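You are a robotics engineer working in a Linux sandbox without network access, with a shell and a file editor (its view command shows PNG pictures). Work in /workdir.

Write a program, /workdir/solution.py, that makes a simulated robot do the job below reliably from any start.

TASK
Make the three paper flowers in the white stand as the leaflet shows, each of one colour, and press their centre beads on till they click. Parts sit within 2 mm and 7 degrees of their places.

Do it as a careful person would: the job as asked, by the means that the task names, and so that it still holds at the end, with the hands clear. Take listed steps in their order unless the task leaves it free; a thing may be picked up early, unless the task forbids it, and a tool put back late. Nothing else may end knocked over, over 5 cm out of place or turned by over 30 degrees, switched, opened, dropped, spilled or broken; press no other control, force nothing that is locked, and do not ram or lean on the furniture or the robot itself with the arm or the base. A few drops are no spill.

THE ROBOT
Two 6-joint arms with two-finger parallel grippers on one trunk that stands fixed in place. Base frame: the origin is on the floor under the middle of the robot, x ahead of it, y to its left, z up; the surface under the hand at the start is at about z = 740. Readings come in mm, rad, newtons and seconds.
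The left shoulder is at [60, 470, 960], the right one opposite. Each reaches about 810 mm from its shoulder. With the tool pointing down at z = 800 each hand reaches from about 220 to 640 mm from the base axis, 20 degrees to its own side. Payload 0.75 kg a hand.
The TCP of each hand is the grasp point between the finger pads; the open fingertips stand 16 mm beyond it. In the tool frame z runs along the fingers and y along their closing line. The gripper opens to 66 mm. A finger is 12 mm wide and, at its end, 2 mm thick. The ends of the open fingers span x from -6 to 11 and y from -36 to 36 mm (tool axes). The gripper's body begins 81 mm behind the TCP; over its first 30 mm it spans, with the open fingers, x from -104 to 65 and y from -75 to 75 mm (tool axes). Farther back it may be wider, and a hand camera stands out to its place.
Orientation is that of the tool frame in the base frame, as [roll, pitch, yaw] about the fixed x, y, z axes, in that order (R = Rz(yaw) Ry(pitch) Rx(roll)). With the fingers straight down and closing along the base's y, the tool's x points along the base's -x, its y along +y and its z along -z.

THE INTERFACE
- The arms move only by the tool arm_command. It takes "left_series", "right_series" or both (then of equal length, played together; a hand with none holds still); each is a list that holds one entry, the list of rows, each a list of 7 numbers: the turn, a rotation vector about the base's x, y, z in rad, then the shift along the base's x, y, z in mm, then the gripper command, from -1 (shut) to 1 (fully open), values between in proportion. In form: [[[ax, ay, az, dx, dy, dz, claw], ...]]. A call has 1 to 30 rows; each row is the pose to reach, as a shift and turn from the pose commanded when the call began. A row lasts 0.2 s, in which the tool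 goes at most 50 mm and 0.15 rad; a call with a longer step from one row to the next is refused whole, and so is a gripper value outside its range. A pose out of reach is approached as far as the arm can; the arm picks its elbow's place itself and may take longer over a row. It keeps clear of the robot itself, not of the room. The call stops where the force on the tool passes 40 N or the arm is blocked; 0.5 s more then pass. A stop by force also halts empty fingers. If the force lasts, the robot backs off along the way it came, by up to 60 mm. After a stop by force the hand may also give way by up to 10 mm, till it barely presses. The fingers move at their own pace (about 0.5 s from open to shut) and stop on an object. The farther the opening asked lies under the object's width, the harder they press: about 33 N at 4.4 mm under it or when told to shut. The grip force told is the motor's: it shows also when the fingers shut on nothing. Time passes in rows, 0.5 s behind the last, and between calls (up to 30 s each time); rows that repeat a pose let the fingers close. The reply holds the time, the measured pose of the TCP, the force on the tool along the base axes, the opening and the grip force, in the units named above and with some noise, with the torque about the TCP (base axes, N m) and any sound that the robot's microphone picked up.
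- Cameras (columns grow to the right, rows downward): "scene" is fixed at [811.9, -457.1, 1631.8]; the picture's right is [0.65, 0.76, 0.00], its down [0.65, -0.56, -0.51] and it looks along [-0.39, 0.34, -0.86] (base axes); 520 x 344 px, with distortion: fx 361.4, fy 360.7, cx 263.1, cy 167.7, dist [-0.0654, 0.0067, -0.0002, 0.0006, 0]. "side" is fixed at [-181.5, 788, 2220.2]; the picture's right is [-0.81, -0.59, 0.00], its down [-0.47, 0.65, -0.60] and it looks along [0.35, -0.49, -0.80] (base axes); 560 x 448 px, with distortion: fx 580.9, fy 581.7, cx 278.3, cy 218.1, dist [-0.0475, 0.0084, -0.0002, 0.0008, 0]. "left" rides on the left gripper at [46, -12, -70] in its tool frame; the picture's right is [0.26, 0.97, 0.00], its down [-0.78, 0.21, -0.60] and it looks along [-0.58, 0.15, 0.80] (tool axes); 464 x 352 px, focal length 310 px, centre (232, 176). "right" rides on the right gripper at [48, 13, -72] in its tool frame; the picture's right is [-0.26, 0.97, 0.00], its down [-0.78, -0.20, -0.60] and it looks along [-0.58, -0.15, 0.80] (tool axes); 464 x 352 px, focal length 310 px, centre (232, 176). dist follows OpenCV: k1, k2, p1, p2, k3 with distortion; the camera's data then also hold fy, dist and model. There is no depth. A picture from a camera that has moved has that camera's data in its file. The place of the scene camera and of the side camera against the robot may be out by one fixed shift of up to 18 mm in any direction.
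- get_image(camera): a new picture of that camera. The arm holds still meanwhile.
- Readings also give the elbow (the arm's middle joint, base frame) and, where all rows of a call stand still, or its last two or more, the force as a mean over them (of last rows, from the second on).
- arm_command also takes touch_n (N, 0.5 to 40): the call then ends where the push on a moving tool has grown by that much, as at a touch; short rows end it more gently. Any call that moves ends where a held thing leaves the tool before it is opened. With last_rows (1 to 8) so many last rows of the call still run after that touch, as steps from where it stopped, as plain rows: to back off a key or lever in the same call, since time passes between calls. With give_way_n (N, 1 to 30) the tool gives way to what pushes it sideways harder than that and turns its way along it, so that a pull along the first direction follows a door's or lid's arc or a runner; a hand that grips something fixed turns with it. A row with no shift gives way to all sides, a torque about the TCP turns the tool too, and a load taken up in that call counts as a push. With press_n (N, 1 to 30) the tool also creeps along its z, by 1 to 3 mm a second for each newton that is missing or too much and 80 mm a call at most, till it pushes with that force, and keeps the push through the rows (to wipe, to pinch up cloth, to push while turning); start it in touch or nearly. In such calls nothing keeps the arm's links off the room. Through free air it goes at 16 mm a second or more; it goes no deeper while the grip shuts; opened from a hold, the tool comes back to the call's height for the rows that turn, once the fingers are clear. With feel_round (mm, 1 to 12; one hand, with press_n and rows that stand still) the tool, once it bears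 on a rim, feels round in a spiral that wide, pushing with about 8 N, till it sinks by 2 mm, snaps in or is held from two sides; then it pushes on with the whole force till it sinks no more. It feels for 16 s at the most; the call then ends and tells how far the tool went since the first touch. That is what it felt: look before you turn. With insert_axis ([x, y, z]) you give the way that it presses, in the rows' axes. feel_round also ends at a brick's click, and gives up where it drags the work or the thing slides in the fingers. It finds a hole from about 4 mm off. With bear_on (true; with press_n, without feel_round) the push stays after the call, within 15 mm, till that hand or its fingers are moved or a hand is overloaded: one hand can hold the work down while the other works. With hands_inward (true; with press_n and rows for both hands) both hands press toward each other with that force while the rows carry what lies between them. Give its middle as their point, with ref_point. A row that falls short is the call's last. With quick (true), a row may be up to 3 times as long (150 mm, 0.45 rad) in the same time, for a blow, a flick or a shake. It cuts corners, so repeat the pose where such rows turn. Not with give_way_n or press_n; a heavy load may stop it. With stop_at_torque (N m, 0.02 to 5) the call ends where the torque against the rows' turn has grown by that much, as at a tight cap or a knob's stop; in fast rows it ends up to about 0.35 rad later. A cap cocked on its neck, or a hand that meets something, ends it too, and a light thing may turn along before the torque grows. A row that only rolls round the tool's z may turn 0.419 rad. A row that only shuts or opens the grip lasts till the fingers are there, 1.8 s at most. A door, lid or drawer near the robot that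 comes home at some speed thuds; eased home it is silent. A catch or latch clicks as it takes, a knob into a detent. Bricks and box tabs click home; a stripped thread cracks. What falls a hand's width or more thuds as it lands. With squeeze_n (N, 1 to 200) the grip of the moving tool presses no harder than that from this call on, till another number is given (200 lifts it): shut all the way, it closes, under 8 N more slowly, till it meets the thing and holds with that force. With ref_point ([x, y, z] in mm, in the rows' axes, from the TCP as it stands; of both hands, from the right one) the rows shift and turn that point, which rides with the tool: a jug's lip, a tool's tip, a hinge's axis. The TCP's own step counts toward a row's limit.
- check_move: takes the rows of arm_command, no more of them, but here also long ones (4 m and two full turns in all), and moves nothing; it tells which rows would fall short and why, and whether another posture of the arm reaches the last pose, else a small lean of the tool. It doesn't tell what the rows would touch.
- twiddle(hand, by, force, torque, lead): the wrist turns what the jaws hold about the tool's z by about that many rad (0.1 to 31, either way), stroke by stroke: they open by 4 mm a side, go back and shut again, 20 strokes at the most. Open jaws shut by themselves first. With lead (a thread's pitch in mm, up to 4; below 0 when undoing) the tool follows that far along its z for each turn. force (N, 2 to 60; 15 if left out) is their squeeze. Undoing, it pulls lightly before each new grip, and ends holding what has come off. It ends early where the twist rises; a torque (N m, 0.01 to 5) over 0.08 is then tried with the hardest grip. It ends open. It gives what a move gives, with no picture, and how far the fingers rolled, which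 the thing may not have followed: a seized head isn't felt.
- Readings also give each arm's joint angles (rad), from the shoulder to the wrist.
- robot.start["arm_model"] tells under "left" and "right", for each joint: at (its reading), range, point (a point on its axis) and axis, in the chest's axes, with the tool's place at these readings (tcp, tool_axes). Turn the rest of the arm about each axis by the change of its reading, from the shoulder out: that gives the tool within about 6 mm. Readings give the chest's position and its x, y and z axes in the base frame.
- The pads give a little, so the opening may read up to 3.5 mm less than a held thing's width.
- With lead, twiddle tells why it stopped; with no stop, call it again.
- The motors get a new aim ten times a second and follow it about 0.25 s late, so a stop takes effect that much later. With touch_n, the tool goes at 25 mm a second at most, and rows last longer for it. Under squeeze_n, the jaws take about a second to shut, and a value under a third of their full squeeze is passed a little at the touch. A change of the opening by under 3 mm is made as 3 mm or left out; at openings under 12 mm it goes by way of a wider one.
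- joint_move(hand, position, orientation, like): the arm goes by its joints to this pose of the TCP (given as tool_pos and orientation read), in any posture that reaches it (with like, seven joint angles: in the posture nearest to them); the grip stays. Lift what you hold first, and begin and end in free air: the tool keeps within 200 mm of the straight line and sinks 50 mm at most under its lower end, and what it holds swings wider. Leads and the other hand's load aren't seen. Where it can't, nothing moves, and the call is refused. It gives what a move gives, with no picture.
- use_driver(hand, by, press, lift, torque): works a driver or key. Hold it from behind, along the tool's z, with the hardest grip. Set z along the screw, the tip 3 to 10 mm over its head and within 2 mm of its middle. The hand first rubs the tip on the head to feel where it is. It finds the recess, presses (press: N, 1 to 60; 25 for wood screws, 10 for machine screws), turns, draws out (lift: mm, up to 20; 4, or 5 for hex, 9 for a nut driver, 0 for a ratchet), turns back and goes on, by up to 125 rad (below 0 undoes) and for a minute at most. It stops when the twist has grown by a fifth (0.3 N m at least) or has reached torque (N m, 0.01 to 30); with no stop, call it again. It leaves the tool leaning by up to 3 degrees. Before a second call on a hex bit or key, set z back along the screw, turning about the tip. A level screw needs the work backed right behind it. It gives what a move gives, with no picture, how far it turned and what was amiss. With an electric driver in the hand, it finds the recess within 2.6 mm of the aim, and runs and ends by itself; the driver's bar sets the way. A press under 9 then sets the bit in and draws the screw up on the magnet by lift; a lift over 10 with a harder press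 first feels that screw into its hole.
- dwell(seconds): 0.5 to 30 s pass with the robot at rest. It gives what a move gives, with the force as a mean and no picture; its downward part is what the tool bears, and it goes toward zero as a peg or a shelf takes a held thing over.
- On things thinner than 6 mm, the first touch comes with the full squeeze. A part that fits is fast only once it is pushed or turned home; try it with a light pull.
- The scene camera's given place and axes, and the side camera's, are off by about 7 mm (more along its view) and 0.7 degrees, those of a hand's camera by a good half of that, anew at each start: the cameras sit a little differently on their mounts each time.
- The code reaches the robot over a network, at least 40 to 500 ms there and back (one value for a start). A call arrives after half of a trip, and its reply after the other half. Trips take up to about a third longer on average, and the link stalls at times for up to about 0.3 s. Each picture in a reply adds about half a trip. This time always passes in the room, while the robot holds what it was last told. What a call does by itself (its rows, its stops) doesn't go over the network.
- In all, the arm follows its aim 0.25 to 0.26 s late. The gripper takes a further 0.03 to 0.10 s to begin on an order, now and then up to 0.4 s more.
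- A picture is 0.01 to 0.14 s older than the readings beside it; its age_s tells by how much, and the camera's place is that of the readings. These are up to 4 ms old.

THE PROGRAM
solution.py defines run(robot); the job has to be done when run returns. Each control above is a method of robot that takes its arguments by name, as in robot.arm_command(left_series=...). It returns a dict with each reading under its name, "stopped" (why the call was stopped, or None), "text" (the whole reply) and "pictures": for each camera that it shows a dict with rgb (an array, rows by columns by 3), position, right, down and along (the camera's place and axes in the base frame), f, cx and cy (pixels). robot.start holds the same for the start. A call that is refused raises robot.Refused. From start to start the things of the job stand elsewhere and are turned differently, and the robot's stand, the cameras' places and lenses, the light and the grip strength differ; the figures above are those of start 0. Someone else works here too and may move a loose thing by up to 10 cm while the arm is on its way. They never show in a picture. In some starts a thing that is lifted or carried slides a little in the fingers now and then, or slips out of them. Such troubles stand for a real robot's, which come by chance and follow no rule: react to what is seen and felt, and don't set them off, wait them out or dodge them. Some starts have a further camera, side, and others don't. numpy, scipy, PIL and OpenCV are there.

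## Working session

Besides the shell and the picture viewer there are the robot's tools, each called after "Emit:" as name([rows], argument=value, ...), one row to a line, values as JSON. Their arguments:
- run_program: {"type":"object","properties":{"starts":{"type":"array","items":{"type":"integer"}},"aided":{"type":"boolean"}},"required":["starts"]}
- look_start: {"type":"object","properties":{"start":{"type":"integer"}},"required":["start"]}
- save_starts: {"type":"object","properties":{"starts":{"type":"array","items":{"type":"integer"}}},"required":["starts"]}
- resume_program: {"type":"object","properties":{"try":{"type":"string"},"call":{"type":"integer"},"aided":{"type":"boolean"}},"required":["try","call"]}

Start 0 reads:
clock: 0.0
left_tool_pos: [325.9, 136.8, 997.5]
left_orientation: [3.126, -0.012, 3.138]
left_ft_force: [0.2, 0.6, 0.1]
left_torque: [0.02, 0.03, -0.01]
left_grip_width: 66.0
left_grasp_force: 0.1
left_joint angles: [0.897, 0.253, 0.0, 1.445, 0.002, 1.464, 0.892]
left_elbow: [143.0, 366.0, 1235.0]
right_tool_pos: [316.3, -156.7, 1066.4]
right_orientation: [-3.126, -0.014, -3.138]
right_ft_force: [0.0, 1.1, 0.5]
right_torque: [0.04, 0.03, 0.01]
right_grip_width: 66.0
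right_grasp_force: 0.1
right_joint angles: [0.885, 0.171, 0.0, 1.332, 0.002, 1.66, 0.88]
right_elbow: [129.9, -385.1, 1246.0]
chest position: [0.1, -0.1, 960.1]
chest axes: [[1.0, 0.0004, 0.0], [-0.0004, 1.0, 0.0], [0.0, 0.0, 1.0]]
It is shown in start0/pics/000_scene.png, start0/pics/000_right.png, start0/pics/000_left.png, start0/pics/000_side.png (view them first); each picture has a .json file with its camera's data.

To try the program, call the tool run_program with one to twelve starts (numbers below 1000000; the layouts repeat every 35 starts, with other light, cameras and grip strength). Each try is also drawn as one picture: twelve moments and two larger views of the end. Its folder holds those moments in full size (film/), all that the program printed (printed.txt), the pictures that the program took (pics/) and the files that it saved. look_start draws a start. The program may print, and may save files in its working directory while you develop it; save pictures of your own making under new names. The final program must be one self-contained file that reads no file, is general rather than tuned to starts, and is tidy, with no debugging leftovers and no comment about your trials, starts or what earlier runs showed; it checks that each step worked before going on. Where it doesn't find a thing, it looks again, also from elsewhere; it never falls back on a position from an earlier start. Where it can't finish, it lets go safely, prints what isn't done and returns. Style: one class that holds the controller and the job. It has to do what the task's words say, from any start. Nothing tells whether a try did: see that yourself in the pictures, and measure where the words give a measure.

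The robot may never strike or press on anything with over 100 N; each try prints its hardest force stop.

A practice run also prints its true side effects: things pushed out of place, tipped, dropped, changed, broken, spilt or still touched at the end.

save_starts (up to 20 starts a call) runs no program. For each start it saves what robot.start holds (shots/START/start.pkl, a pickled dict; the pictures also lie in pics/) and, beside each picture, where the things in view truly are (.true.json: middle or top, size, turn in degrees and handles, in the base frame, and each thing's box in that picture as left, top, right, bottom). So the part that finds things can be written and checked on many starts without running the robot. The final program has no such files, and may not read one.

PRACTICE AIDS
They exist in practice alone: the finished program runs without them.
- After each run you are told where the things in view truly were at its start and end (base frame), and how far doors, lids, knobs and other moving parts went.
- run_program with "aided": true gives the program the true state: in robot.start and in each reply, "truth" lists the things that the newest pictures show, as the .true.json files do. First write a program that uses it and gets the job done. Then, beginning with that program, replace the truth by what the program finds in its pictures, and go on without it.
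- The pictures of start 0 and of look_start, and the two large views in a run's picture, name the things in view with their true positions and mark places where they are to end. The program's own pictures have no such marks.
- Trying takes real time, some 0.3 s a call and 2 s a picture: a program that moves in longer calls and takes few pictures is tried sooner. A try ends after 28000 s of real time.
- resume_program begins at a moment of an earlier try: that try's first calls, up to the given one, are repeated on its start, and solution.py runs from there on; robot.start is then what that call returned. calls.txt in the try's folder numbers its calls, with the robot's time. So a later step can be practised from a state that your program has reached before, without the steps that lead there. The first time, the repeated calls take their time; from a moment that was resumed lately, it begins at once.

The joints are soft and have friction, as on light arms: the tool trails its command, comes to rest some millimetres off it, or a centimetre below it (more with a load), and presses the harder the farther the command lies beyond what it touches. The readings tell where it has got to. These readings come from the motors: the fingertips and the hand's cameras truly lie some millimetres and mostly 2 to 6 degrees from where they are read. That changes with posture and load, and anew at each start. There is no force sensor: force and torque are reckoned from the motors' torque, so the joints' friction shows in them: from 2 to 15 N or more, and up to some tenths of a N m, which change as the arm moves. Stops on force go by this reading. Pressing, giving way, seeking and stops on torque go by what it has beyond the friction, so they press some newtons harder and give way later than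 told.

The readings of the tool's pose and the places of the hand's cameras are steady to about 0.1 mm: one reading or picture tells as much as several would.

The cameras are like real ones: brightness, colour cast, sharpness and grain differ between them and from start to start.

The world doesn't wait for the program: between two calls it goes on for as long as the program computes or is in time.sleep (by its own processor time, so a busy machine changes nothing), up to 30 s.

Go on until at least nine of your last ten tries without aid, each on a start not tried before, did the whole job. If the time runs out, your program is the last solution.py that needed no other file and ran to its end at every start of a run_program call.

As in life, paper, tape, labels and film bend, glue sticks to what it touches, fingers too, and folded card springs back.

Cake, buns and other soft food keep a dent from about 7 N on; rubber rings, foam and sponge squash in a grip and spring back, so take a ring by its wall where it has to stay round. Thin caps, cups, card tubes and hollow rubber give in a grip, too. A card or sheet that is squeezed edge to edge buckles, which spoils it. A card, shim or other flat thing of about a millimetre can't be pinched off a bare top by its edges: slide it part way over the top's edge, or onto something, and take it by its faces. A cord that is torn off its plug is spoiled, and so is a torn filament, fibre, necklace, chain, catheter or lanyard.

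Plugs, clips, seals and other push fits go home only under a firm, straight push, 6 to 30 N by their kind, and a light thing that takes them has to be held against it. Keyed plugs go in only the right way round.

```bash
cd /workdir; ls -laR . | head -50; for f in start0/pics/*.json; do echo $f; cat $f; echo; done; nproc; free -g; python3 -c "import cv2, scipy, numpy; print(cv2.__version__, scipy.__version__, numpy.__version__)"; pip list 2>/dev/null
```

```text
.:
total 16
drwxr-xr-x  4 agent agent 4096 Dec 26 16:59 .
drwxr-xr-x 22 root  root  4096 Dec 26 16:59 ..
drwxr-xr-x  2 agent agent 4096 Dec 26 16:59 pics
drwxr-xr-x  3 agent agent 4096 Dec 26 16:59 start0

./pics:
total 8
drwxr-xr-x 2 agent agent 4096 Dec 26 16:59 .
drwxr-xr-x 4 agent agent 4096 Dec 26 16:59 ..

./start0:
total 12
drwxr-xr-x 3 agent agent 4096 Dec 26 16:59 .
drwxr-xr-x 4 agent agent 4096 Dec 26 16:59 ..
drwxr-xr-x 2 agent agent 4096 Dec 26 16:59 pics

./start0/pics:
total 1152
drwxr-xr-x 2 agent agent   4096 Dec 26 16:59 .
drwxr-xr-x 3 agent agent   4096 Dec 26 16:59 ..
-rw-r--r-- 1 agent agent    196 Jan  1  1970 000_left.json
-rw-r--r-- 1 agent agent 230843 Jan  1  1970 000_left.png
-rw-r--r-- 1 agent agent    197 Jan  1  1970 000_right.json
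-rw-r--r-- 1 agent agent 252583 Jan  1  1970 000_right.png
-rw-r--r-- 1 agent agent    275 Jan  1  1970 000_scene.json
-rw-r--r-- 1 agent agent 310256 Jan  1  1970 000_scene.png
-rw-r--r-- 1 agent agent    275 Jan  1  1970 000_side.json
-rw-r--r-- 1 agent agent 355522 Jan  1  1970 000_side.png
start0/pics/000_left.json
{"position": [279.9, 124.3, 1067.2], "right": [-0.2523, 0.9674, 0.0199], "down": [0.7845, 0.1924, 0.5896], "along": [0.5666, 0.1644, -0.8075], "f": 310.3, "cx": 232.0, "cy": 176.0, "age_s": 0.018}
start0/pics/000_right.json
{"position": [269.8, -142.7, 1139.2], "right": [0.252, 0.9676, -0.0177], "down": [0.7851, -0.1938, 0.5883], "along": [0.5657, -0.1621, -0.8084], "f": 310.3, "cx": 232.0, "cy": 176.0, "age_s": 0.04}
start0/pics/000_scene.json
{"position": [811.9, -457.1, 1631.8], "right": [0.6542, 0.7564, 0.0], "down": [0.6486, -0.5609, -0.5145], "along": [-0.3892, 0.3366, -0.8575], "f": 361.4, "cx": 263.1, "cy": 167.7, "fy": 360.7, "dist": [-0.0654, 0.0067, -0.0002, 0.0006, 0], "model": "radial", "age_s": 0.058}
start0/pics/000_side.json
{"position": [-181.5, 788.0, 2220.2], "right": [-0.811, -0.5851, 0.0], "down": [-0.4668, 0.647, -0.6028], "along": [0.3527, -0.4889, -0.7979], "f": 580.9, "cx": 278.3, "cy": 218.1, "fy": 581.7, "dist": [-0.0475, 0.0084, -0.0002, 0.0008, 0], "model": "radial", "age_s": 0.099}
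2
               total        used        free      shared  buff/cache   available
Mem:               3           0           3           0           0           3
Swap:              0           0           0
4.12.0 1.16.1 2.3.5
```

View /workdir/start0/pics/000_scene.png

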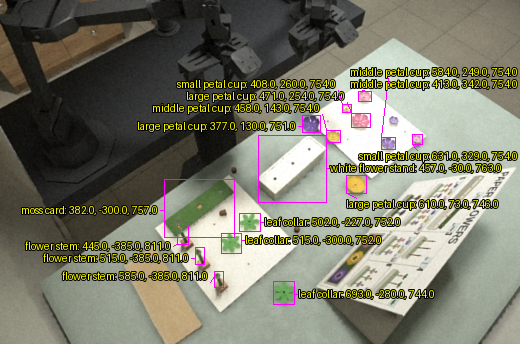

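View /workdir/start0/pics/000_right.png

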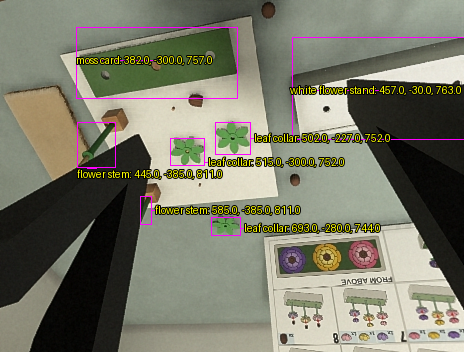

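View /workdir/start0/pics/000_left.png

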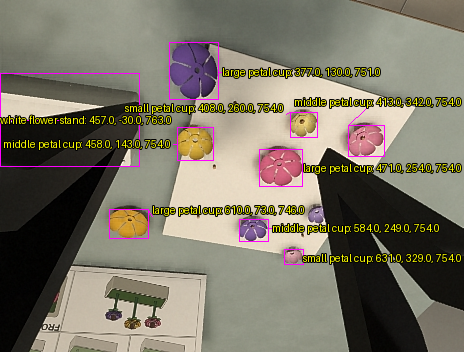

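View /workdir/start0/pics/000_side.png

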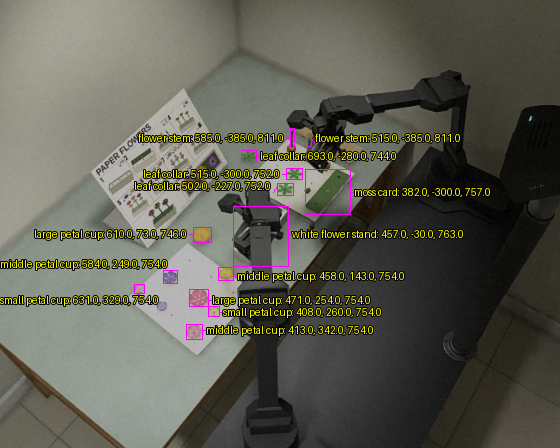

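Emit:
save_starts(starts=[0,1,2,3,4,5,6,7,8,9,10,11,12,13,14,15,16,17,18,19])

```text
shots/0: start.pkl, pics/000_scene.true.json, pics/000_right.true.json, pics/000_left.true.json, pics/000_side.true.json
shots/1: start.pkl, pics/000_scene.true.json, pics/000_right.true.json, pics/000_left.true.json, pics/000_side.true.json
shots/2: start.pkl, pics/000_scene.true.json, pics/000_right.true.json, pics/000_left.true.json, pics/000_side.true.json
shots/3: start.pkl, pics/000_scene.true.json, pics/000_right.true.json, pics/000_left.true.json, pics/000_side.true.json
shots/4: start.pkl, pics/000_scene.true.json, pics/000_right.true.json, pics/000_left.true.json, pics/000_side.true.json
shots/5: start.pkl, pics/000_scene.true.json, pics/000_right.true.json, pics/000_left.true.json, pics/000_side.true.json
shots/6: start.pkl, pics/000_scene.true.json, pics/000_right.true.json, pics/000_left.true.json, pics/000_side.true.json
shots/7: start.pkl, pics/000_scene.true.json, pics/000_right.true.json, pics/000_left.true.json, pics/000_side.true.json
shots/8: start.pkl, pics/000_scene.true.json, pics/000_right.true.json, pics/000_left.true.json, pics/000_side.true.json
shots/9: start.pkl, pics/000_scene.true.json, pics/000_right.true.json, pics/000_left.true.json, pics/000_side.true.json
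shots/10: start.pkl, pics/000_scene.true.json, pics/000_right.true.json, pics/000_left.true.json, pics/000_side.true.json
shots/11: start.pkl, pics/000_scene.true.json, pics/000_right.true.json, pics/000_left.true.json, pics/000_side.true.json
shots/12: start.pkl, pics/000_scene.true.json, pics/000_right.true.json, pics/000_left.true.json, pics/000_side.true.json
shots/13: start.pkl, pics/000_scene.true.json, pics/000_right.true.json, pics/000_left.true.json, pics/000_side.true.json
shots/14: start.pkl, pics/000_scene.true.json, pics/000_right.true.json, pics/000_left.true.json, pics/000_side.true.json
shots/15: start.pkl, pics/000_scene.true.json, pics/000_right.true.json, pics/000_left.true.json, pics/000_side.true.json
shots/16: start.pkl, pics/000_scene.true.json, pics/000_right.true.json, pics/000_left.true.json, pics/000_side.true.json
shots/17: start.pkl, pics/000_scene.true.json, pics/000_right.true.json, pics/000_left.true.json, pics/000_side.true.json
shots/18: start.pkl, pics/000_scene.true.json, pics/000_right.true.json, pics/000_left.true.json, pics/000_side.true.json
shots/19: start.pkl, pics/000_scene.true.json, pics/000_right.true.json, pics/000_left.true.json, pics/000_side.true.json
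```

Emit:
look_start(start=1)

```text
clock: 0.0
left_tool_pos: [343.6, 238.9, 1067.6]
left_orientation: [3.126, -0.014, 3.14]
left_ft_force: [0.4, -1.0, 0.1]
left_torque: [0.02, 0.02, 0.01]
left_grip_width: 66.0
left_grasp_force: 0.0
left_joint angles: [0.684, 0.035, 0.0, 1.504, -0.003, 1.623, 0.682]
left_elbow: [114.1, 425.9, 1257.9]
right_tool_pos: [282.4, -54.8, 1039.5]
right_orientation: [-3.122, -0.011, -3.136]
right_ft_force: [-0.5, 1.1, 0.3]
right_torque: [0.0, 0.02, -0.01]
right_grip_width: 66.0
right_grasp_force: 0.0
right_joint angles: [1.079, 0.421, 0.0, 1.051, 0.002, 1.691, 1.073]
right_elbow: [143.9, -314.1, 1209.0]
chest position: [0.1, -0.1, 960.2]
chest axes: [[1.0, 0.0, 0.0], [0.0, 1.0, 0.0], [0.0, 0.0, 1.0]]
pictures: runs/002_start1/pics/000_scene.png, runs/002_start1/pics/000_right.png, runs/002_start1/pics/000_left.png, runs/002_start1/pics/000_side.png
```

Emit:
save_starts(starts=[20,21,22,23,24,25,26,27,28,29,30,31,32,33,34])

```text
shots/20: start.pkl, pics/000_scene.true.json, pics/000_right.true.json, pics/000_left.true.json, pics/000_side.true.json
shots/21: start.pkl, pics/000_scene.true.json, pics/000_right.true.json, pics/000_left.true.json, pics/000_side.true.json
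shots/22: start.pkl, pics/000_scene.true.json, pics/000_right.true.json, pics/000_left.true.json, pics/000_side.true.json
shots/23: start.pkl, pics/000_scene.true.json, pics/000_right.true.json, pics/000_left.true.json, pics/000_side.true.json
shots/24: start.pkl, pics/000_scene.true.json, pics/000_right.true.json, pics/000_left.true.json, pics/000_side.true.json
shots/25: start.pkl, pics/000_scene.true.json, pics/000_right.true.json, pics/000_left.true.json, pics/000_side.true.json
shots/26: start.pkl, pics/000_scene.true.json, pics/000_right.true.json, pics/000_left.true.json, pics/000_side.true.json
shots/27: start.pkl, pics/000_scene.true.json, pics/000_right.true.json, pics/000_left.true.json, pics/000_side.true.json
shots/28: start.pkl, pics/000_scene.true.json, pics/000_right.true.json, pics/000_left.true.json, pics/000_side.true.json
shots/29: start.pkl, pics/000_scene.true.json, pics/000_right.true.json, pics/000_left.true.json, pics/000_side.true.json
shots/30: start.pkl, pics/000_scene.true.json, pics/000_right.true.json, pics/000_left.true.json, pics/000_side.true.json
shots/31: start.pkl, pics/000_scene.true.json, pics/000_right.true.json, pics/000_left.true.json, pics/000_side.true.json
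shots/32: start.pkl, pics/000_scene.true.json, pics/000_right.true.json, pics/000_left.true.json, pics/000_side.true.json
shots/33: start.pkl, pics/000_scene.true.json, pics/000_right.true.json, pics/000_left.true.json, pics/000_side.true.json
shots/34: start.pkl, pics/000_scene.true.json, pics/000_right.true.json, pics/000_left.true.json, pics/000_side.true.json
```

```bash
cd /workdir; ls -R shots/0 runs; cat shots/0/pics/000_scene.true.json; python3 -c "
import pickle
d=pickle.load(open('shots/0/start.pkl','rb'))
for k,v in d.items():
    if k=='pictures':
        for c,p in v.items(): print(c,{a:(b if a!='rgb' else b.shape) for a,b in p.items()})
    else: print(k,':',v)
"
```

```text
runs:
002_start1

runs/002_start1:
pics

runs/002_start1/pics:
000_left.json
000_left.png
000_right.json
000_right.png
000_scene.json
000_scene.png
000_side.json
000_side.png

shots/0:
pics
start.pkl

shots/0/pics:
000_left.json
000_left.png
000_left.true.json
000_right.json
000_right.png
000_right.true.json
000_scene.json
000_scene.png
000_scene.true.json
000_side.json
000_side.png
000_side.true.json
{"time_s": 0.0, "things": [{"name": "white flower stand", "centre": [457.0, -30.0, 763.0], "size": [210.0, 68.0, 47.0], "yaw": -87.0, "tilt": 0, "foot_top_z": [740.0, 787.0], "box": [258, 135, 326, 202]}, {"name": "moss card", "centre": [382.0, -300.0, 757.0], "size": [196.0, 54.0, 3.0], "yaw": -90.0, "tilt": 0, "foot_top_z": [756.0, 759.0], "box": [164, 179, 234, 237]}, {"name": "flower stem", "centre": [585.0, -385.0, 811.0], "size": [14.0, 14.0, 126.0], "yaw": -90.0, "tilt": 0, "foot_top_z": [748.0, 874.0], "box": [214, 271, 223, 287]}, {"name": "leaf collar", "centre": [693.0, -280.0, 744.0], "size": [54.0, 47.0, 8.0], "yaw": -164.0, "tilt": 0, "foot_top_z": [740.0, 748.0], "box": [273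, 281, 294, 304]}, {"name": "large petal cup", "centre": [471.0, 254.0, 754.0], "size": [56.0, 52.0, 13.0], "yaw": 89.0, "tilt": 0, "foot_top_z": [748.0, 761.0], "box": [351, 113, 370, 127]}, {"name": "middle petal cup", "centre": [413.0, 342.0, 754.0], "size": [43.0, 40.0, 13.0], "yaw": -77.0, "tilt": 0, "foot_top_z": [748.0, 761.0], "box": [358, 91, 371, 101]}, {"name": "small petal cup", "centre": [631.0, 329.0, 754.0], "size": [31.0, 29.0, 12.0], "yaw": 91.0, "tilt": 0, "foot_top_z": [748.0, 760.0], "box": [412, 134, 422, 144]}, {"name": "flower stem", "centre": [515.0, -385.0, 811.0], "size": [14.0, 14.0, 126.0], "yaw": -90.0, "tilt": 0, "foot_top_z": [748.0, 874.0], "box": [195, 247, 204, 264]}, {"name": "leaf collar", "centre": [515.0, -300.0, 752.0], "size": [54.0, 47.0, 8.0], "yaw": -90.0, "tilt": 0, "foot_top_z": [748.0, 756.0], "box": [221, 233, 241, 253]}, {"name": "large petal cup", "centre": [610.0, 73.0, 746.0], "size": [56.0, 52.0, 13.0], "yaw": 174.0, "tilt": 0, "foot_top_z": [740.0, 753.0], "box": [346, 175, 366, 193]}, {"name": "middle petal cup", "centre": [458.0, 143.0, 754.0], "size": [43.0, 40.0, 13.0], "yaw": -44.0, "tilt": 0, "foot_top_z": [748.0, 761.0], "box": [326, 130, 340, 142]}, {"name": "small petal cup", "centre": [408.0, 260.0, 754.0], "size": [31.0, 29.0, 12.0], "yaw": -49.0, "tilt": 0, "foot_top_z": [748.0, 760.0], "box": [342, 104, 351, 112]}, {"name": "flower stem", "centre": [445.0, -385.0, 811.0], "size": [14.0, 14.0, 126.0], "yaw": -90.0, "tilt": 0, "foot_top_z": [748.0, 874.0], "box": [177, 225, 188, 244]}, {"name": "leaf collar", "centre": [502.0, -227.0, 752.0], "size": [54.0, 47.0, 8.0], "yaw": 176.0, "tilt": 0, "foot_top_z": [748.0, 756.0], "box": [239, 213, 260, 231]}, {"name": "large petal cup", "centre": [377.0, 130.0, 751.0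], "size": [56.0, 52.0, 13.0], "yaw": 54.0, "tilt": 27, "foot_top_z": [729.0, 774.0], "box": [302, 115, 320, 132]}, {"name": "middle petal cup", "centre": [584.0, 249.0, 754.0], "size": [43.0, 40.0, 13.0], "yaw": -55.0, "tilt": 0, "foot_top_z": [748.0, 761.0], "box": [381, 137, 395, 149]}]}stopped : None
text : clock: 0.0
left_tool_pos: [325.9, 136.8, 997.5]
left_orientation: [3.126, -0.012, 3.138]
left_ft_force: [0.2, 0.6, 0.1]
left_torque: [0.02, 0.03, -0.01]
left_grip_width: 66.0
left_grasp_force: 0.1
left_joint angles: [0.897, 0.253, 0.0, 1.445, 0.002, 1.464, 0.892]
left_elbow: [143.0, 366.0, 1235.0]
right_tool_pos: [316.3, -156.7, 1066.4]
right_orientation: [-3.126, -0.014, -3.138]
right_ft_force: [0.0, 1.1, 0.5]
right_torque: [0.04, 0.03, 0.01]
right_grip_width: 66.0
right_grasp_force: 0.1
right_joint angles: [0.885, 0.171, 0.0, 1.332, 0.002, 1.66, 0.88]
right_elbow: [129.9, -385.1, 1246.0]
chest position: [0.1, -0.1, 960.1]
chest axes: [[1.0, 0.0004, 0.0], [-0.0004, 1.0, 0.0], [0.0, 0.0, 1.0]]
clock : 0.0
left_tool_pos : [325.9, 136.8, 997.5]
left_orientation : [3.126, -0.012, 3.138]
left_ft_force : [0.2, 0.6, 0.1]
left_torque : [0.02, 0.03, -0.01]
left_grip_width : 66.0
left_grasp_force : 0.1
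left_joint angles : [0.897, 0.253, 0.0, 1.445, 0.002, 1.464, 0.892]
left_elbow : [143.0, 366.0, 1235.0]
right_tool_pos : [316.3, -156.7, 1066.4]
right_orientation : [-3.126, -0.014, -3.138]
right_ft_force : [0.0, 1.1, 0.5]
right_torque : [0.04, 0.03, 0.01]
right_grip_width : 66.0
right_grasp_force : 0.1
right_joint angles : [0.885, 0.171, 0.0, 1.332, 0.002, 1.66, 0.88]
right_elbow : [129.9, -385.1, 1246.0]
chest position : [0.1, -0.1, 960.1]
chest axes : [[1.0, 0.0004, 0.0], [-0.0004, 1.0, 0.0], [0.0, 0.0, 1.0]]
scene {'position': array([ 811.9, -457.1, 1631.8]), 'right': array([0.6542, 0.7564, 0.    ]), 'down': array([ 0.6486, -0.5609, -0.5145]), 'along': array([-0.3892,  0.3366, -0.8575]), 'f': 361.4, 'cx': 263.1, 'cy': 167.7, 'fy': 360.7, 'dist': array([-0.0654,  0.0067, -0.0002,  0.0006,  0.    ]), 'model': 'radial', 'age_s': 0.058, 'rgb': (344, 520, 3)}
right {'position': array([ 269.8, -142.7, 1139.2]), 'right': array([ 0.252 ,  0.9676, -0.0177]), 'down': array([ 0.7851, -0.1938,  0.5883]), 'along': array([ 0.5657, -0.1621, -0.8084]), 'f': 310.3, 'cx': 232.0, 'cy': 176.0, 'age_s': 0.04, 'rgb': (352, 464, 3)}
left {'position': array([ 279.9,  124.3, 1067.2]), 'right': array([-0.2523,  0.9674,  0.0199]), 'down': array([0.7845, 0.1924, 0.5896]), 'along': array([ 0.5666,  0.1644, -0.8075]), 'f': 310.3, 'cx': 232.0, 'cy': 176.0, 'age_s': 0.018, 'rgb': (352, 464, 3)}
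side {'position': array([-181.5,  788. , 2220.2]), 'right': array([-0.811 , -0.5851,  0.    ]), 'down': array([-0.4668,  0.647 , -0.6028]), 'along': array([ 0.3527, -0.4889, -0.7979]), 'f': 580.9, 'cx': 278.3, 'cy': 218.1, 'fy': 581.7, 'dist': array([-0.0475,  0.0084, -0.0002,  0.0008,  0.    ]), 'model': 'radial', 'age_s': 0.099, 'rgb': (448, 560, 3)}
arm_model : {'left': {'at': [0.89692, 0.2536, 0.0, 1.44478, 0.00122, 1.46381, 0.89204], 'range': [[-3.05433, 3.05433], [-1.81514, 1.22173], [0.0, 0.0], [0.03491, 3.10669], [-3.05433, 3.05433], [-1.8326, 2.19911], [-3.05433, 3.05433]], 'point': [[60.0, 470.0, -48.0], [60.0, 470.0, 0.0], [60.0, 470.0, 0.0], [143.0, 366.1, 275.5], [266.7, 211.1, 250.0], [328.6, 133.6, 237.3], [327.2, 135.2, 132.5]], 'axis': [[0.0, 0.0, -1.0], [0.7814, 0.624, 0.0], [0.0, 0.0, 0.0], [0.7814, 0.624, 0.0], [-0.619, 0.775, 0.1273], [0.7813, 0.6242, -0.0012], [0.0138, -0.0154, 0.9998]], 'slides': [False, False, False, False, False, False, False], 'tcp': [326.0, 136.7, 37.6], 'tool_axes': [[-0.9999, 0.0038, 0.0131], [0.004, 0.9999, 0.0153], [-0.013, 0.0154, -0.9998]]}, 'right': {'at': [0.88418, 0.17034, 0.0, 1.33238, 0.00122, 1.66051, 0.87965], 'range': [[-3.05433, 3.05433], [-1.81514, 1.22173], [0.0, 0.0], [0.03491, 3.10669], [-3.05433, 3.05433], [-1.8326, 2.19911], [-3.05433, 3.05433]], 'point': [[60.0, -470.0, -48.1], [60.0, -470.0, 0.0], [60.0, -470.0, 0.0], [129.4, -385.3, 285.6], [255.9, -230.9, 299.2], [319.2, -153.8, 306.0], [317.6, -155.5, 201.2]], 'axis': [[0.0, 0.0, 1.0], [-0.7734, 0.6339, 0.0], [0.0, 0.0, 0.0], [-0.7734, 0.6339, 0.0], [0.6324, 0.7716, 0.068], [-0.7735, 0.6338, 0.0013], [-0.0147, -0.016, -0.9998]], 'slides': [False, False, False, False, False, False, False], 'tcp': [316.3, -157.0, 106.3], 'tool_axes': [[-0.9999, -0.0037,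 0.014], [-0.0039, 0.9999, -0.0159], [-0.0139, -0.016, -0.9998]]}}
```

```bash
cd /workdir; mkdir -p dev view; cat > dev/up.py <<'E'
import sys,cv2
def up(p,out,s=3,box=None):
    im=cv2.imread(p)
    if box: im=im[box[1]:box[3],box[0]:box[2]]
    cv2.imwrite(out,cv2.resize(im,None,fx=s,fy=s,interpolation=cv2.INTER_CUBIC))
if __name__=='__main__':
    a=sys.argv
    up(a[1],a[2],float(a[3]) if len(a)>3 else 3,[int(x) for x in a[4:8]] if len(a)>4 else None)
E
for c in scene left right side; do python3 dev/up.py shots/0/pics/000_$c.png view/$c.png 3; done
```

```text
(no output)
```

View /workdir/view/scene.png

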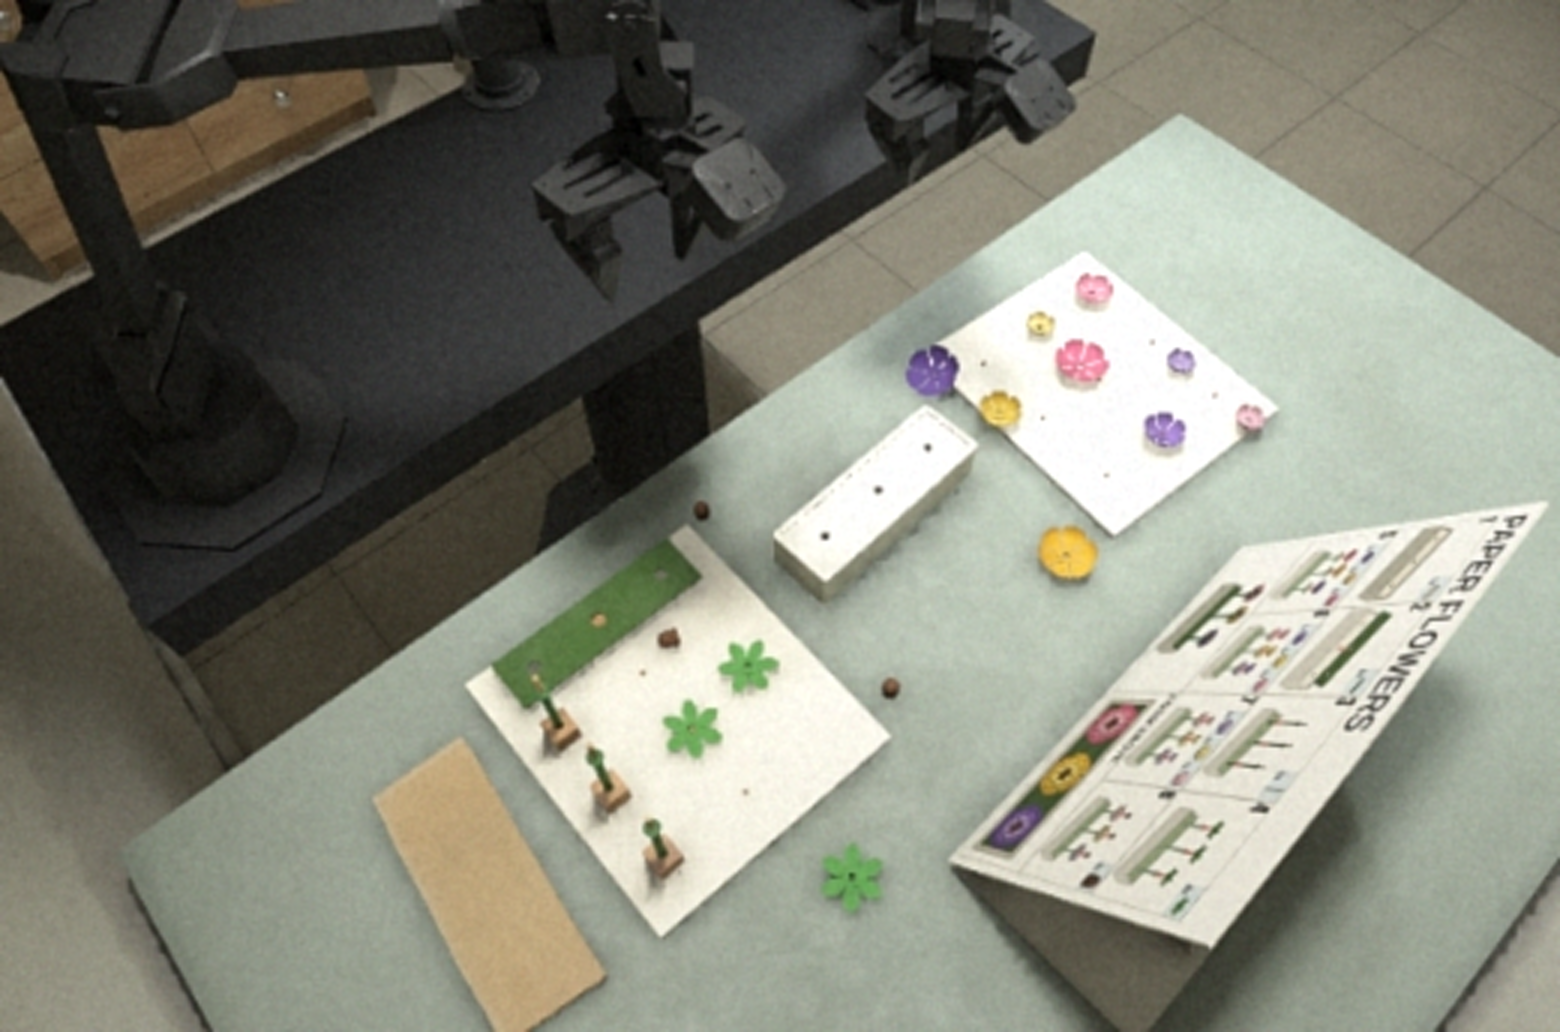

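View /workdir/view/right.png

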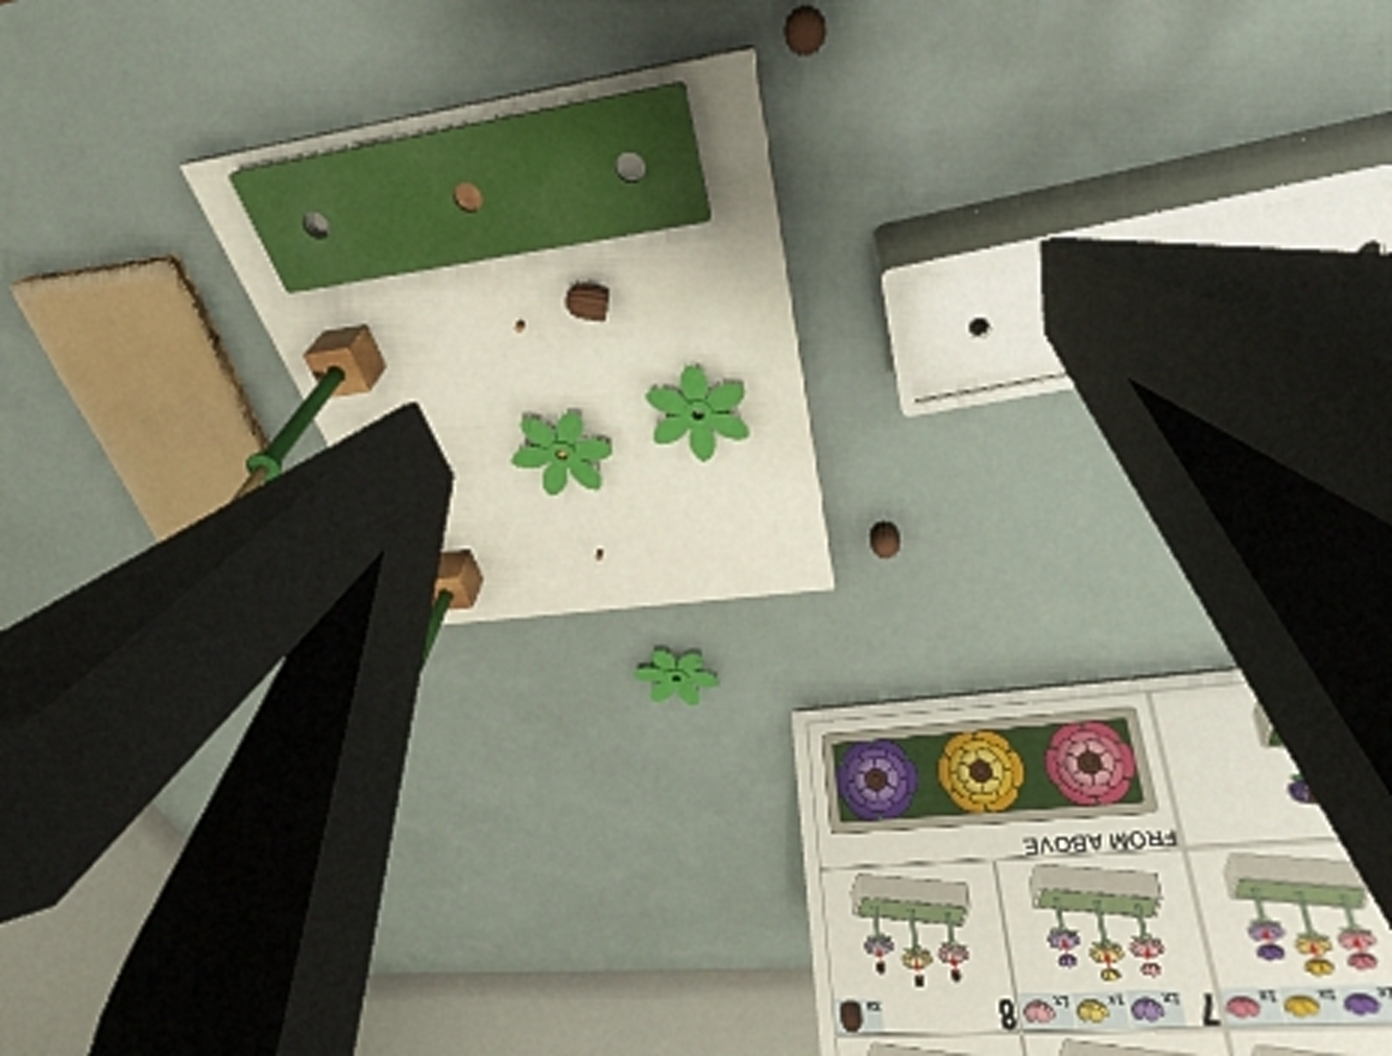

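View /workdir/view/left.png

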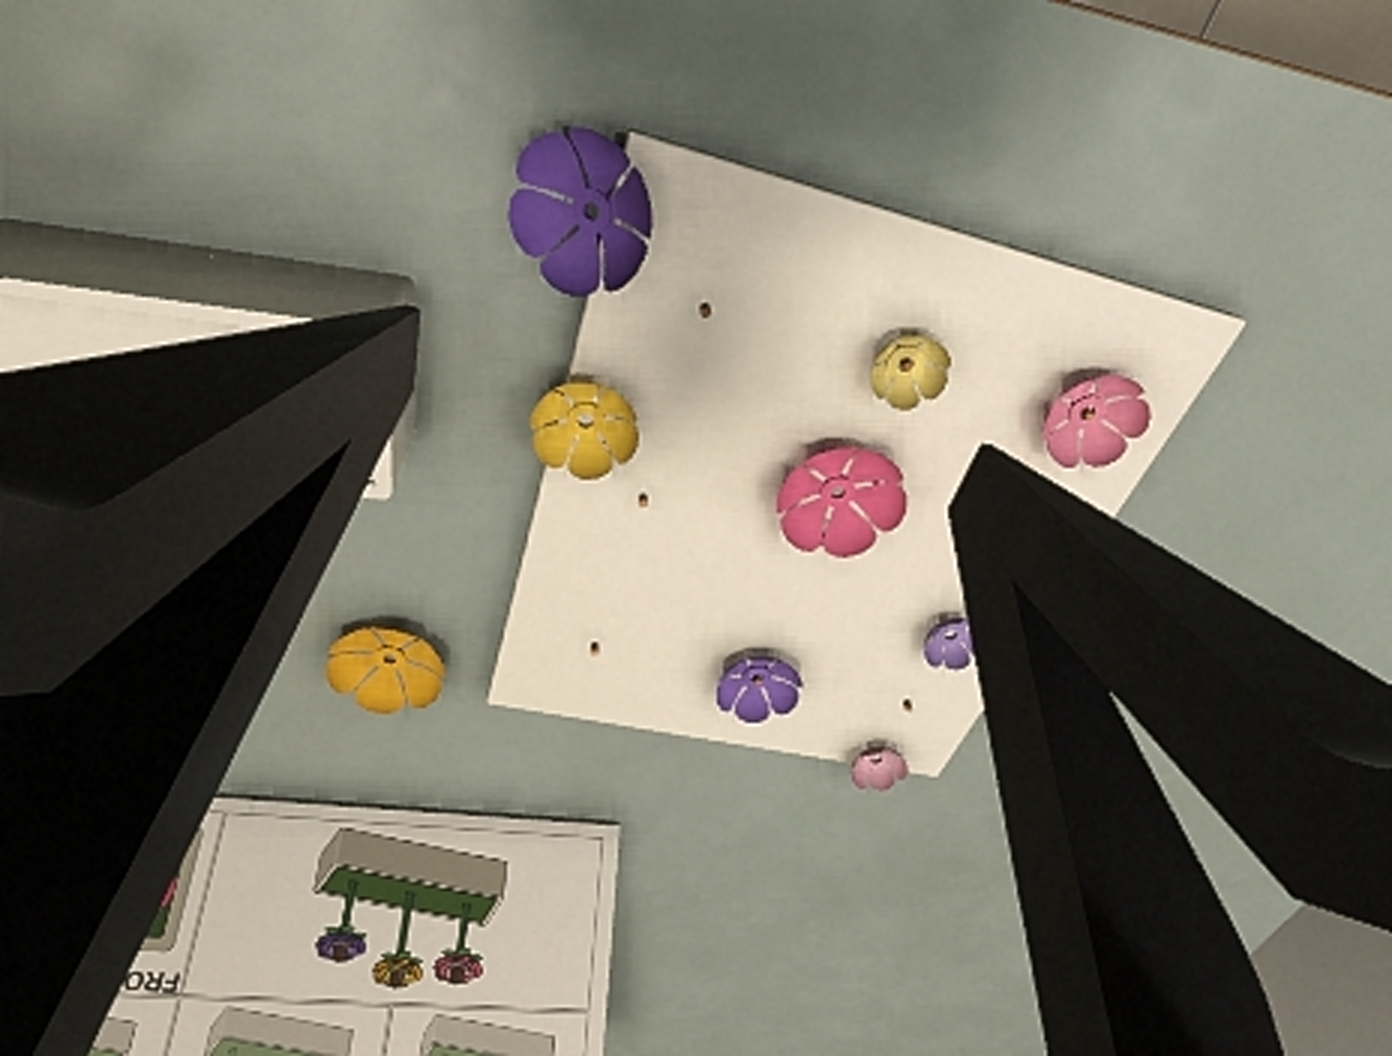

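```bash
cd /workdir; cat > dev/sum.py <<'E'
import json,glob
for s in range(35):
    T={}
    for f in sorted(glob.glob(f'shots/{s}/pics/*.true.json')):
        for t in json.load(open(f))['things']:
            T[(t['name'],tuple(t['centre']))]=t
    print('== start',s, len(glob.glob(f'shots/{s}/pics/*.true.json')))
    by={}
    for (n,c),t in sorted(T.items()):
        by.setdefault(n,[]).append(f"({c[0]:.0f},{c[1]:.0f},{c[2]:.0f} y{t['yaw']:.0f}"+(f" T{t['tilt']}" if t['tilt'] else '')+(f" h{t['size'][2]:.0f}" if 'stem' in n else '')+")")
    for n,v in by.items(): print('  ',n,' '.join(v))
E
python3 dev/sum.py | head -130
```

```text
== start 0 4
   flower stem (445,-385,811 y-90 h126) (515,-385,811 y-90 h126) (585,-385,811 y-90 h126)
   large petal cup (377,130,751 y54 T27) (471,254,754 y89) (610,73,746 y174)
   leaf collar (502,-227,752 y176) (515,-300,752 y-90) (693,-280,744 y-164)
   middle petal cup (413,342,754 y-77) (458,143,754 y-44) (584,249,754 y-55)
   moss card (382,-300,757 y-90)
   small petal cup (408,260,754 y-49) (631,329,754 y91)
   white flower stand (457,-30,763 y-87)
== start 1 4
   flower stem (395,-285,811 y-90 h126) (465,-285,811 y-90 h126) (535,-285,811 y-90 h126)
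   large petal cup (311,220,753 y37 T31) (440,350,754 y-90) (528,432,754 y-79)
   leaf collar (294,-11,744 y136) (475,-137,752 y-176) (533,-50,744 y-22 T3)
   middle petal cup (351,467,754 y-50) (475,263,754 y31) (528,350,754 y-51)
   moss card (332,-200,757 y-90)
   small petal cup (352,350,754 y-45) (729,389,746 y-27)
   white flower stand (431,81,763 y-89)
== start 2 4
   flower stem (395,-435,811 y-90 h126) (465,-435,811 y-90 h126) (535,-435,811 y-90 h126)
   large petal cup (320,33,746 y115) (480,98,754 y-105) (528,282,754 y-79)
   leaf collar (395,-350,752 y-90) (546,-165,744 y-177) (665,-347,744 y-15)
   middle petal cup (305,300,754 y-21) (338,130,755 y53 T2) (528,200,754 y-51)
   moss card (332,-350,757 y-90)
   small petal cup (352,200,754 y-45) (574,51,746 y31)
   white flower stand (378,-76,763 y171)
== start 3 4
   flower stem (414,-389,811 y-90 h126) (484,-389,811 y-90 h126) (554,-389,811 y-90 h126)
   large petal cup (402,168,754 y-68) (490,250,754 y-90) (629,334,754 y78)
   leaf collar (369,-133,744 y-156) (477,-285,752 y-17 T1) (588,-332,752 y25)
   middle petal cup (402,332,754 y-73) (490,168,754 y-62) (578,250,754 y-51)
   moss card (352,-304,757 y-90)
   small petal cup (402,250,754 y-45) (706,290,746 y87)
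   white flower stand (483,3,763 y164)
== start 4 4
   flower stem (445,-335,811 y-90 h126) (515,-335,811 y-90 h126) (585,-335,811 y-90 h126)
   large petal cup (389,235,755 y4 T4) (490,300,754 y-90) (737,345,746 y153)
   leaf collar (445,-250,752 y-90) (515,-250,752 y-90) (607,-127,752 y-15)
   middle petal cup (353,384,754 y-121) (490,218,754 y-62) (578,300,754 y-51)
   moss card (382,-250,757 y-90)
   small petal cup (402,300,754 y-45) (636,158,746 y110)
   white flower stand (470,41,763 y156)
== start 5 4
   flower stem (395,-385,811 y-90 h126) (465,-385,811 y-90 h126) (535,-385,811 y-90 h126)
   large petal cup (317,173,754 y-40) (440,250,754 y-90) (735,286,746 y-178)
   leaf collar (461,-159,745 y42 T7) (465,-300,752 y-90) (584,-180,750 y69 T29)
   middle petal cup (452,142,754 y-63) (528,250,754 y-51) (574,350,754 y54)
   moss card (332,-300,757 y-90)
   small petal cup (352,250,754 y-45) (545,75,746 y-175)
   white flower stand (483,-32,763 y-5)
== start 6 4
   flower stem (395,-335,811 y-90 h126) (465,-335,811 y-90 h126) (535,-335,811 y-90 h126)
   large petal cup (320,110,746 y19) (423,368,754 y162) (642,325,746 y107)
   leaf collar (333,-56,744 y62) (465,-250,752 y-90) (551,-81,744 y-90)
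   middle petal cup (300,220,754 y161) (327,409,754 y171) (524,306,754 y-53)
   moss card (332,-250,757 y-90)
   small petal cup (348,310,754 y-47) (572,133,746 y156)
   white flower stand (433,22,763 y-88)
== start 7 4
   flower stem (445,-385,811 y-90 h126) (515,-385,811 y-90 h126) (585,-385,811 y-90 h126)
   large petal cup (354,134,749 y89 T20) (499,250,754 y-87) (582,337,754 y-76)
   leaf collar (462,-207,752 y67) (515,-300,752 y-90) (749,-329,744 y-81)
   middle petal cup (381,349,754 y-139) (498,132,754 y-66) (587,255,754 y-48)
   moss card (382,-300,757 y-90)
   small petal cup (411,245,754 y-42) (613,192,754 y103)
   white flower stand (415,-24,763 y-158)
== start 8 4
   flower stem (445,-385,811 y-90 h126) (515,-385,811 y-90 h126) (585,-385,811 y-90 h126)
   large petal cup (340,66,746 y-151) (387,171,755 y-103 T1) (738,305,746 y156)
   leaf collar (374,-135,744 y25) (516,-257,752 y-105) (637,-299,749 y-20 T26)
   middle petal cup (380,358,754 y-90) (505,141,754 y-39) (578,250,754 y-51)
   moss card (382,-300,757 y-90)
   small petal cup (402,250,754 y-45) (635,164,751 y-92 T50)
   white flower stand (497,-19,763 y70)
== start 9 4
   flower stem (445,-385,811 y-90 h126) (515,-385,811 y-90 h126) (585,-385,811 y-90 h126)
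   large petal cup (370,154,754 y-143) (578,332,754 y-79) (619,67,746 y107)
   leaf collar (455,-141,744 y137) (515,-300,752 y-90) (754,-302,744 y-107)
   middle petal cup (340,354,749 y-147 T25) (355,72,746 y171) (578,250,754 y-51)
   moss card (382,-300,757 y-90)
   small petal cup (402,250,754 y-45) (684,266,746 y-21)
   white flower stand (428,-23,763 y175)
== start 10 4
   flower stem (395,-285,811 y-90 h126) (465,-285,811 y-90 h126) (535,-285,811 y-90 h126)
   large petal cup (419,266,755 y116 T4) (440,350,754 y-90) (592,439,749 y178 T19)
   leaf collar (395,-200,752 y-90) (488,-193,752 y-94) (578,-213,752 y120)
   middle petal cup (304,156,746 y111) (316,424,754 y124) (528,350,754 y-51)
   moss card (332,-200,757 y-90)
   small petal cup (352,350,754 y-45) (530,228,754 y173)
   white flower stand (481,64,763 y66)
== start 11 4
   flower stem (403,-337,811 y-89 h126) (473,-336,811 y-89 h126) (543,-335,811 y-89 h126)
   large petal cup (337,215,755 y-77 T1) (440,300,754 y-90) (621,253,746 y164)
   leaf collar (456,-120,749 y-179 T29) (458,-238,752 y-137) (581,-249,752 y-158)
   middle petal cup (331,412,754 y55) (413,239,754 y177) (528,300,754 y-51)
   moss card (339,-253,757 y-89)
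   small petal cup (352,300,754 y-45) (563,390,754 y-5)
   white flower stand (412,3,763 y-172)
== start 12 4
   flower stem (395,-435,811 y-90 h126) (465,-435,811 y-90 h126) (535,-435,811 y-90 h126)
   large petal cup (323,112,754 y36) (448,204,754 y-89) (535,287,754 y-78)
   leaf collar (395,-350,752 y-90) (587,-158,744 y-20) (715,-424,744 y82)
   middle petal cup (319,309,754 y133) (463,91,754 y13) (536,205,754 y-50)
   moss card (332,-350,757 y-90)
   small petal cup (360,203,754 y-44) (680,240,746 y-97)
   white flower stand (436,-79,763 y43)
== start 13 4
   flower stem (434,-438,811 y-90 h126) (504,-437,811 y-90 h126) (574,-437,811 y-90 h126)
   large petal cup (430,84,754 y-169) (488,244,754 y-19) (619,109,754 y67)
   leaf collar (463,-295,752 y-23) (571,-322,752 y96) (617,-157,744 y91)
   middle petal cup (402,282,754 y-73) (578,200,754 y-51) (584,9,746 y145)
   moss card (371,-353,757 y-90)
   small petal cup (402,200,754 y-45) (669,231,746 y179)
   white flower stand (480,-75,763 y-90)
== start 14 4
   flower stem (395,-285,811 y-90 h126) (465,-285,811 y-90 h126) (535,-285,811 y-90 h126)
   large petal cup (311,254,754 y153) (441,371,755 y-95 T5) (528,432,754 y-79)
   leaf collar (459,-40,744 y170) (483,-166,752 y-31) (698,-226,744 y96)
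   middle petal cup (308,427,754 y-17) (391,276,754 y38) (528,350,754 y-51)
   moss card (332,-200,757 y-90)
   small petal cup (352,350,754 y-45) (525,243,754 y27)
   white flower stand (466,80,763 y-24)
== start 15 4
   flower stem (445,-385,811 y-90 h126) (515,-385,811 y-90 h126) (585,-385,811 y-90 h126)
   large petal cup (341,113,748 y169 T10) (495,251,754 y-88) (580,335,754 y-77)
   leaf collar (445,-300,752 y-90) (515,-300,752 y-90) (676,-337,744 y23)
   middle petal cup (422,357,754 y-39) (536,185,754 y-73) (582,253,754 y-49)
   moss card (382,-300,757 y-90)
   small petal cup (407,249,754 y-43) (648,189,748 y-91 T20)
   white flower stand (492,-54,763 y-157)
== start 16 4
   flower stem (445,-285,811 y-90 h126) (515,-285,811 y-90 h126) (585,-285,811 y-90 h126)
```

```bash
cd /workdir; cat > dev/mont.py <<'E'
import cv2,numpy as np,sys
def mont(paths,out,cols=3,s=1.0,labels=None):
    ims=[]
    for i,p in enumerate(paths):
        im=cv2.imread(p) if isinstance(p,str) else p
        im=cv2.resize(im,None,fx=s,fy=s,interpolation=cv2.INTER_CUBIC if s>1 else cv2.INTER_AREA)
        if labels: cv2.putText(im,str(labels[i]),(5,18),cv2.FONT_HERSHEY_SIMPLEX,0.6,(0,0,255),2)
        ims.append(im)
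    h=max(i.shape[0] for i in ims); w=max(i.shape[1] for i in ims)
    rows=(len(ims)+cols-1)//cols
    M=np.zeros((rows*h,cols*w,3),np.uint8)
    for k,im in enumerate(ims): M[(k//cols)*h:(k//cols)*h+im.shape[0],(k%cols)*w:(k%cols)*w+im.shape[1]]=im
    cv2.imwrite(out,M)
E
cd /workdir; python3 -c "
import sys; sys.path.insert(0,'dev')
from mont import mont
mont([f'shots/{s}/pics/000_scene.png' for s in range(1,13)],'view/m1.png',3,1.2,range(1,13))
mont([f'shots/{s}/pics/000_scene.png' for s in range(13,25)],'view/m2.png',3,1.2,range(13,25))
mont([f'shots/{s}/pics/000_scene.png' for s in range(25,35)],'view/m3.png',3,1.2,range(25,35))
"
```

```text
(no output)
```

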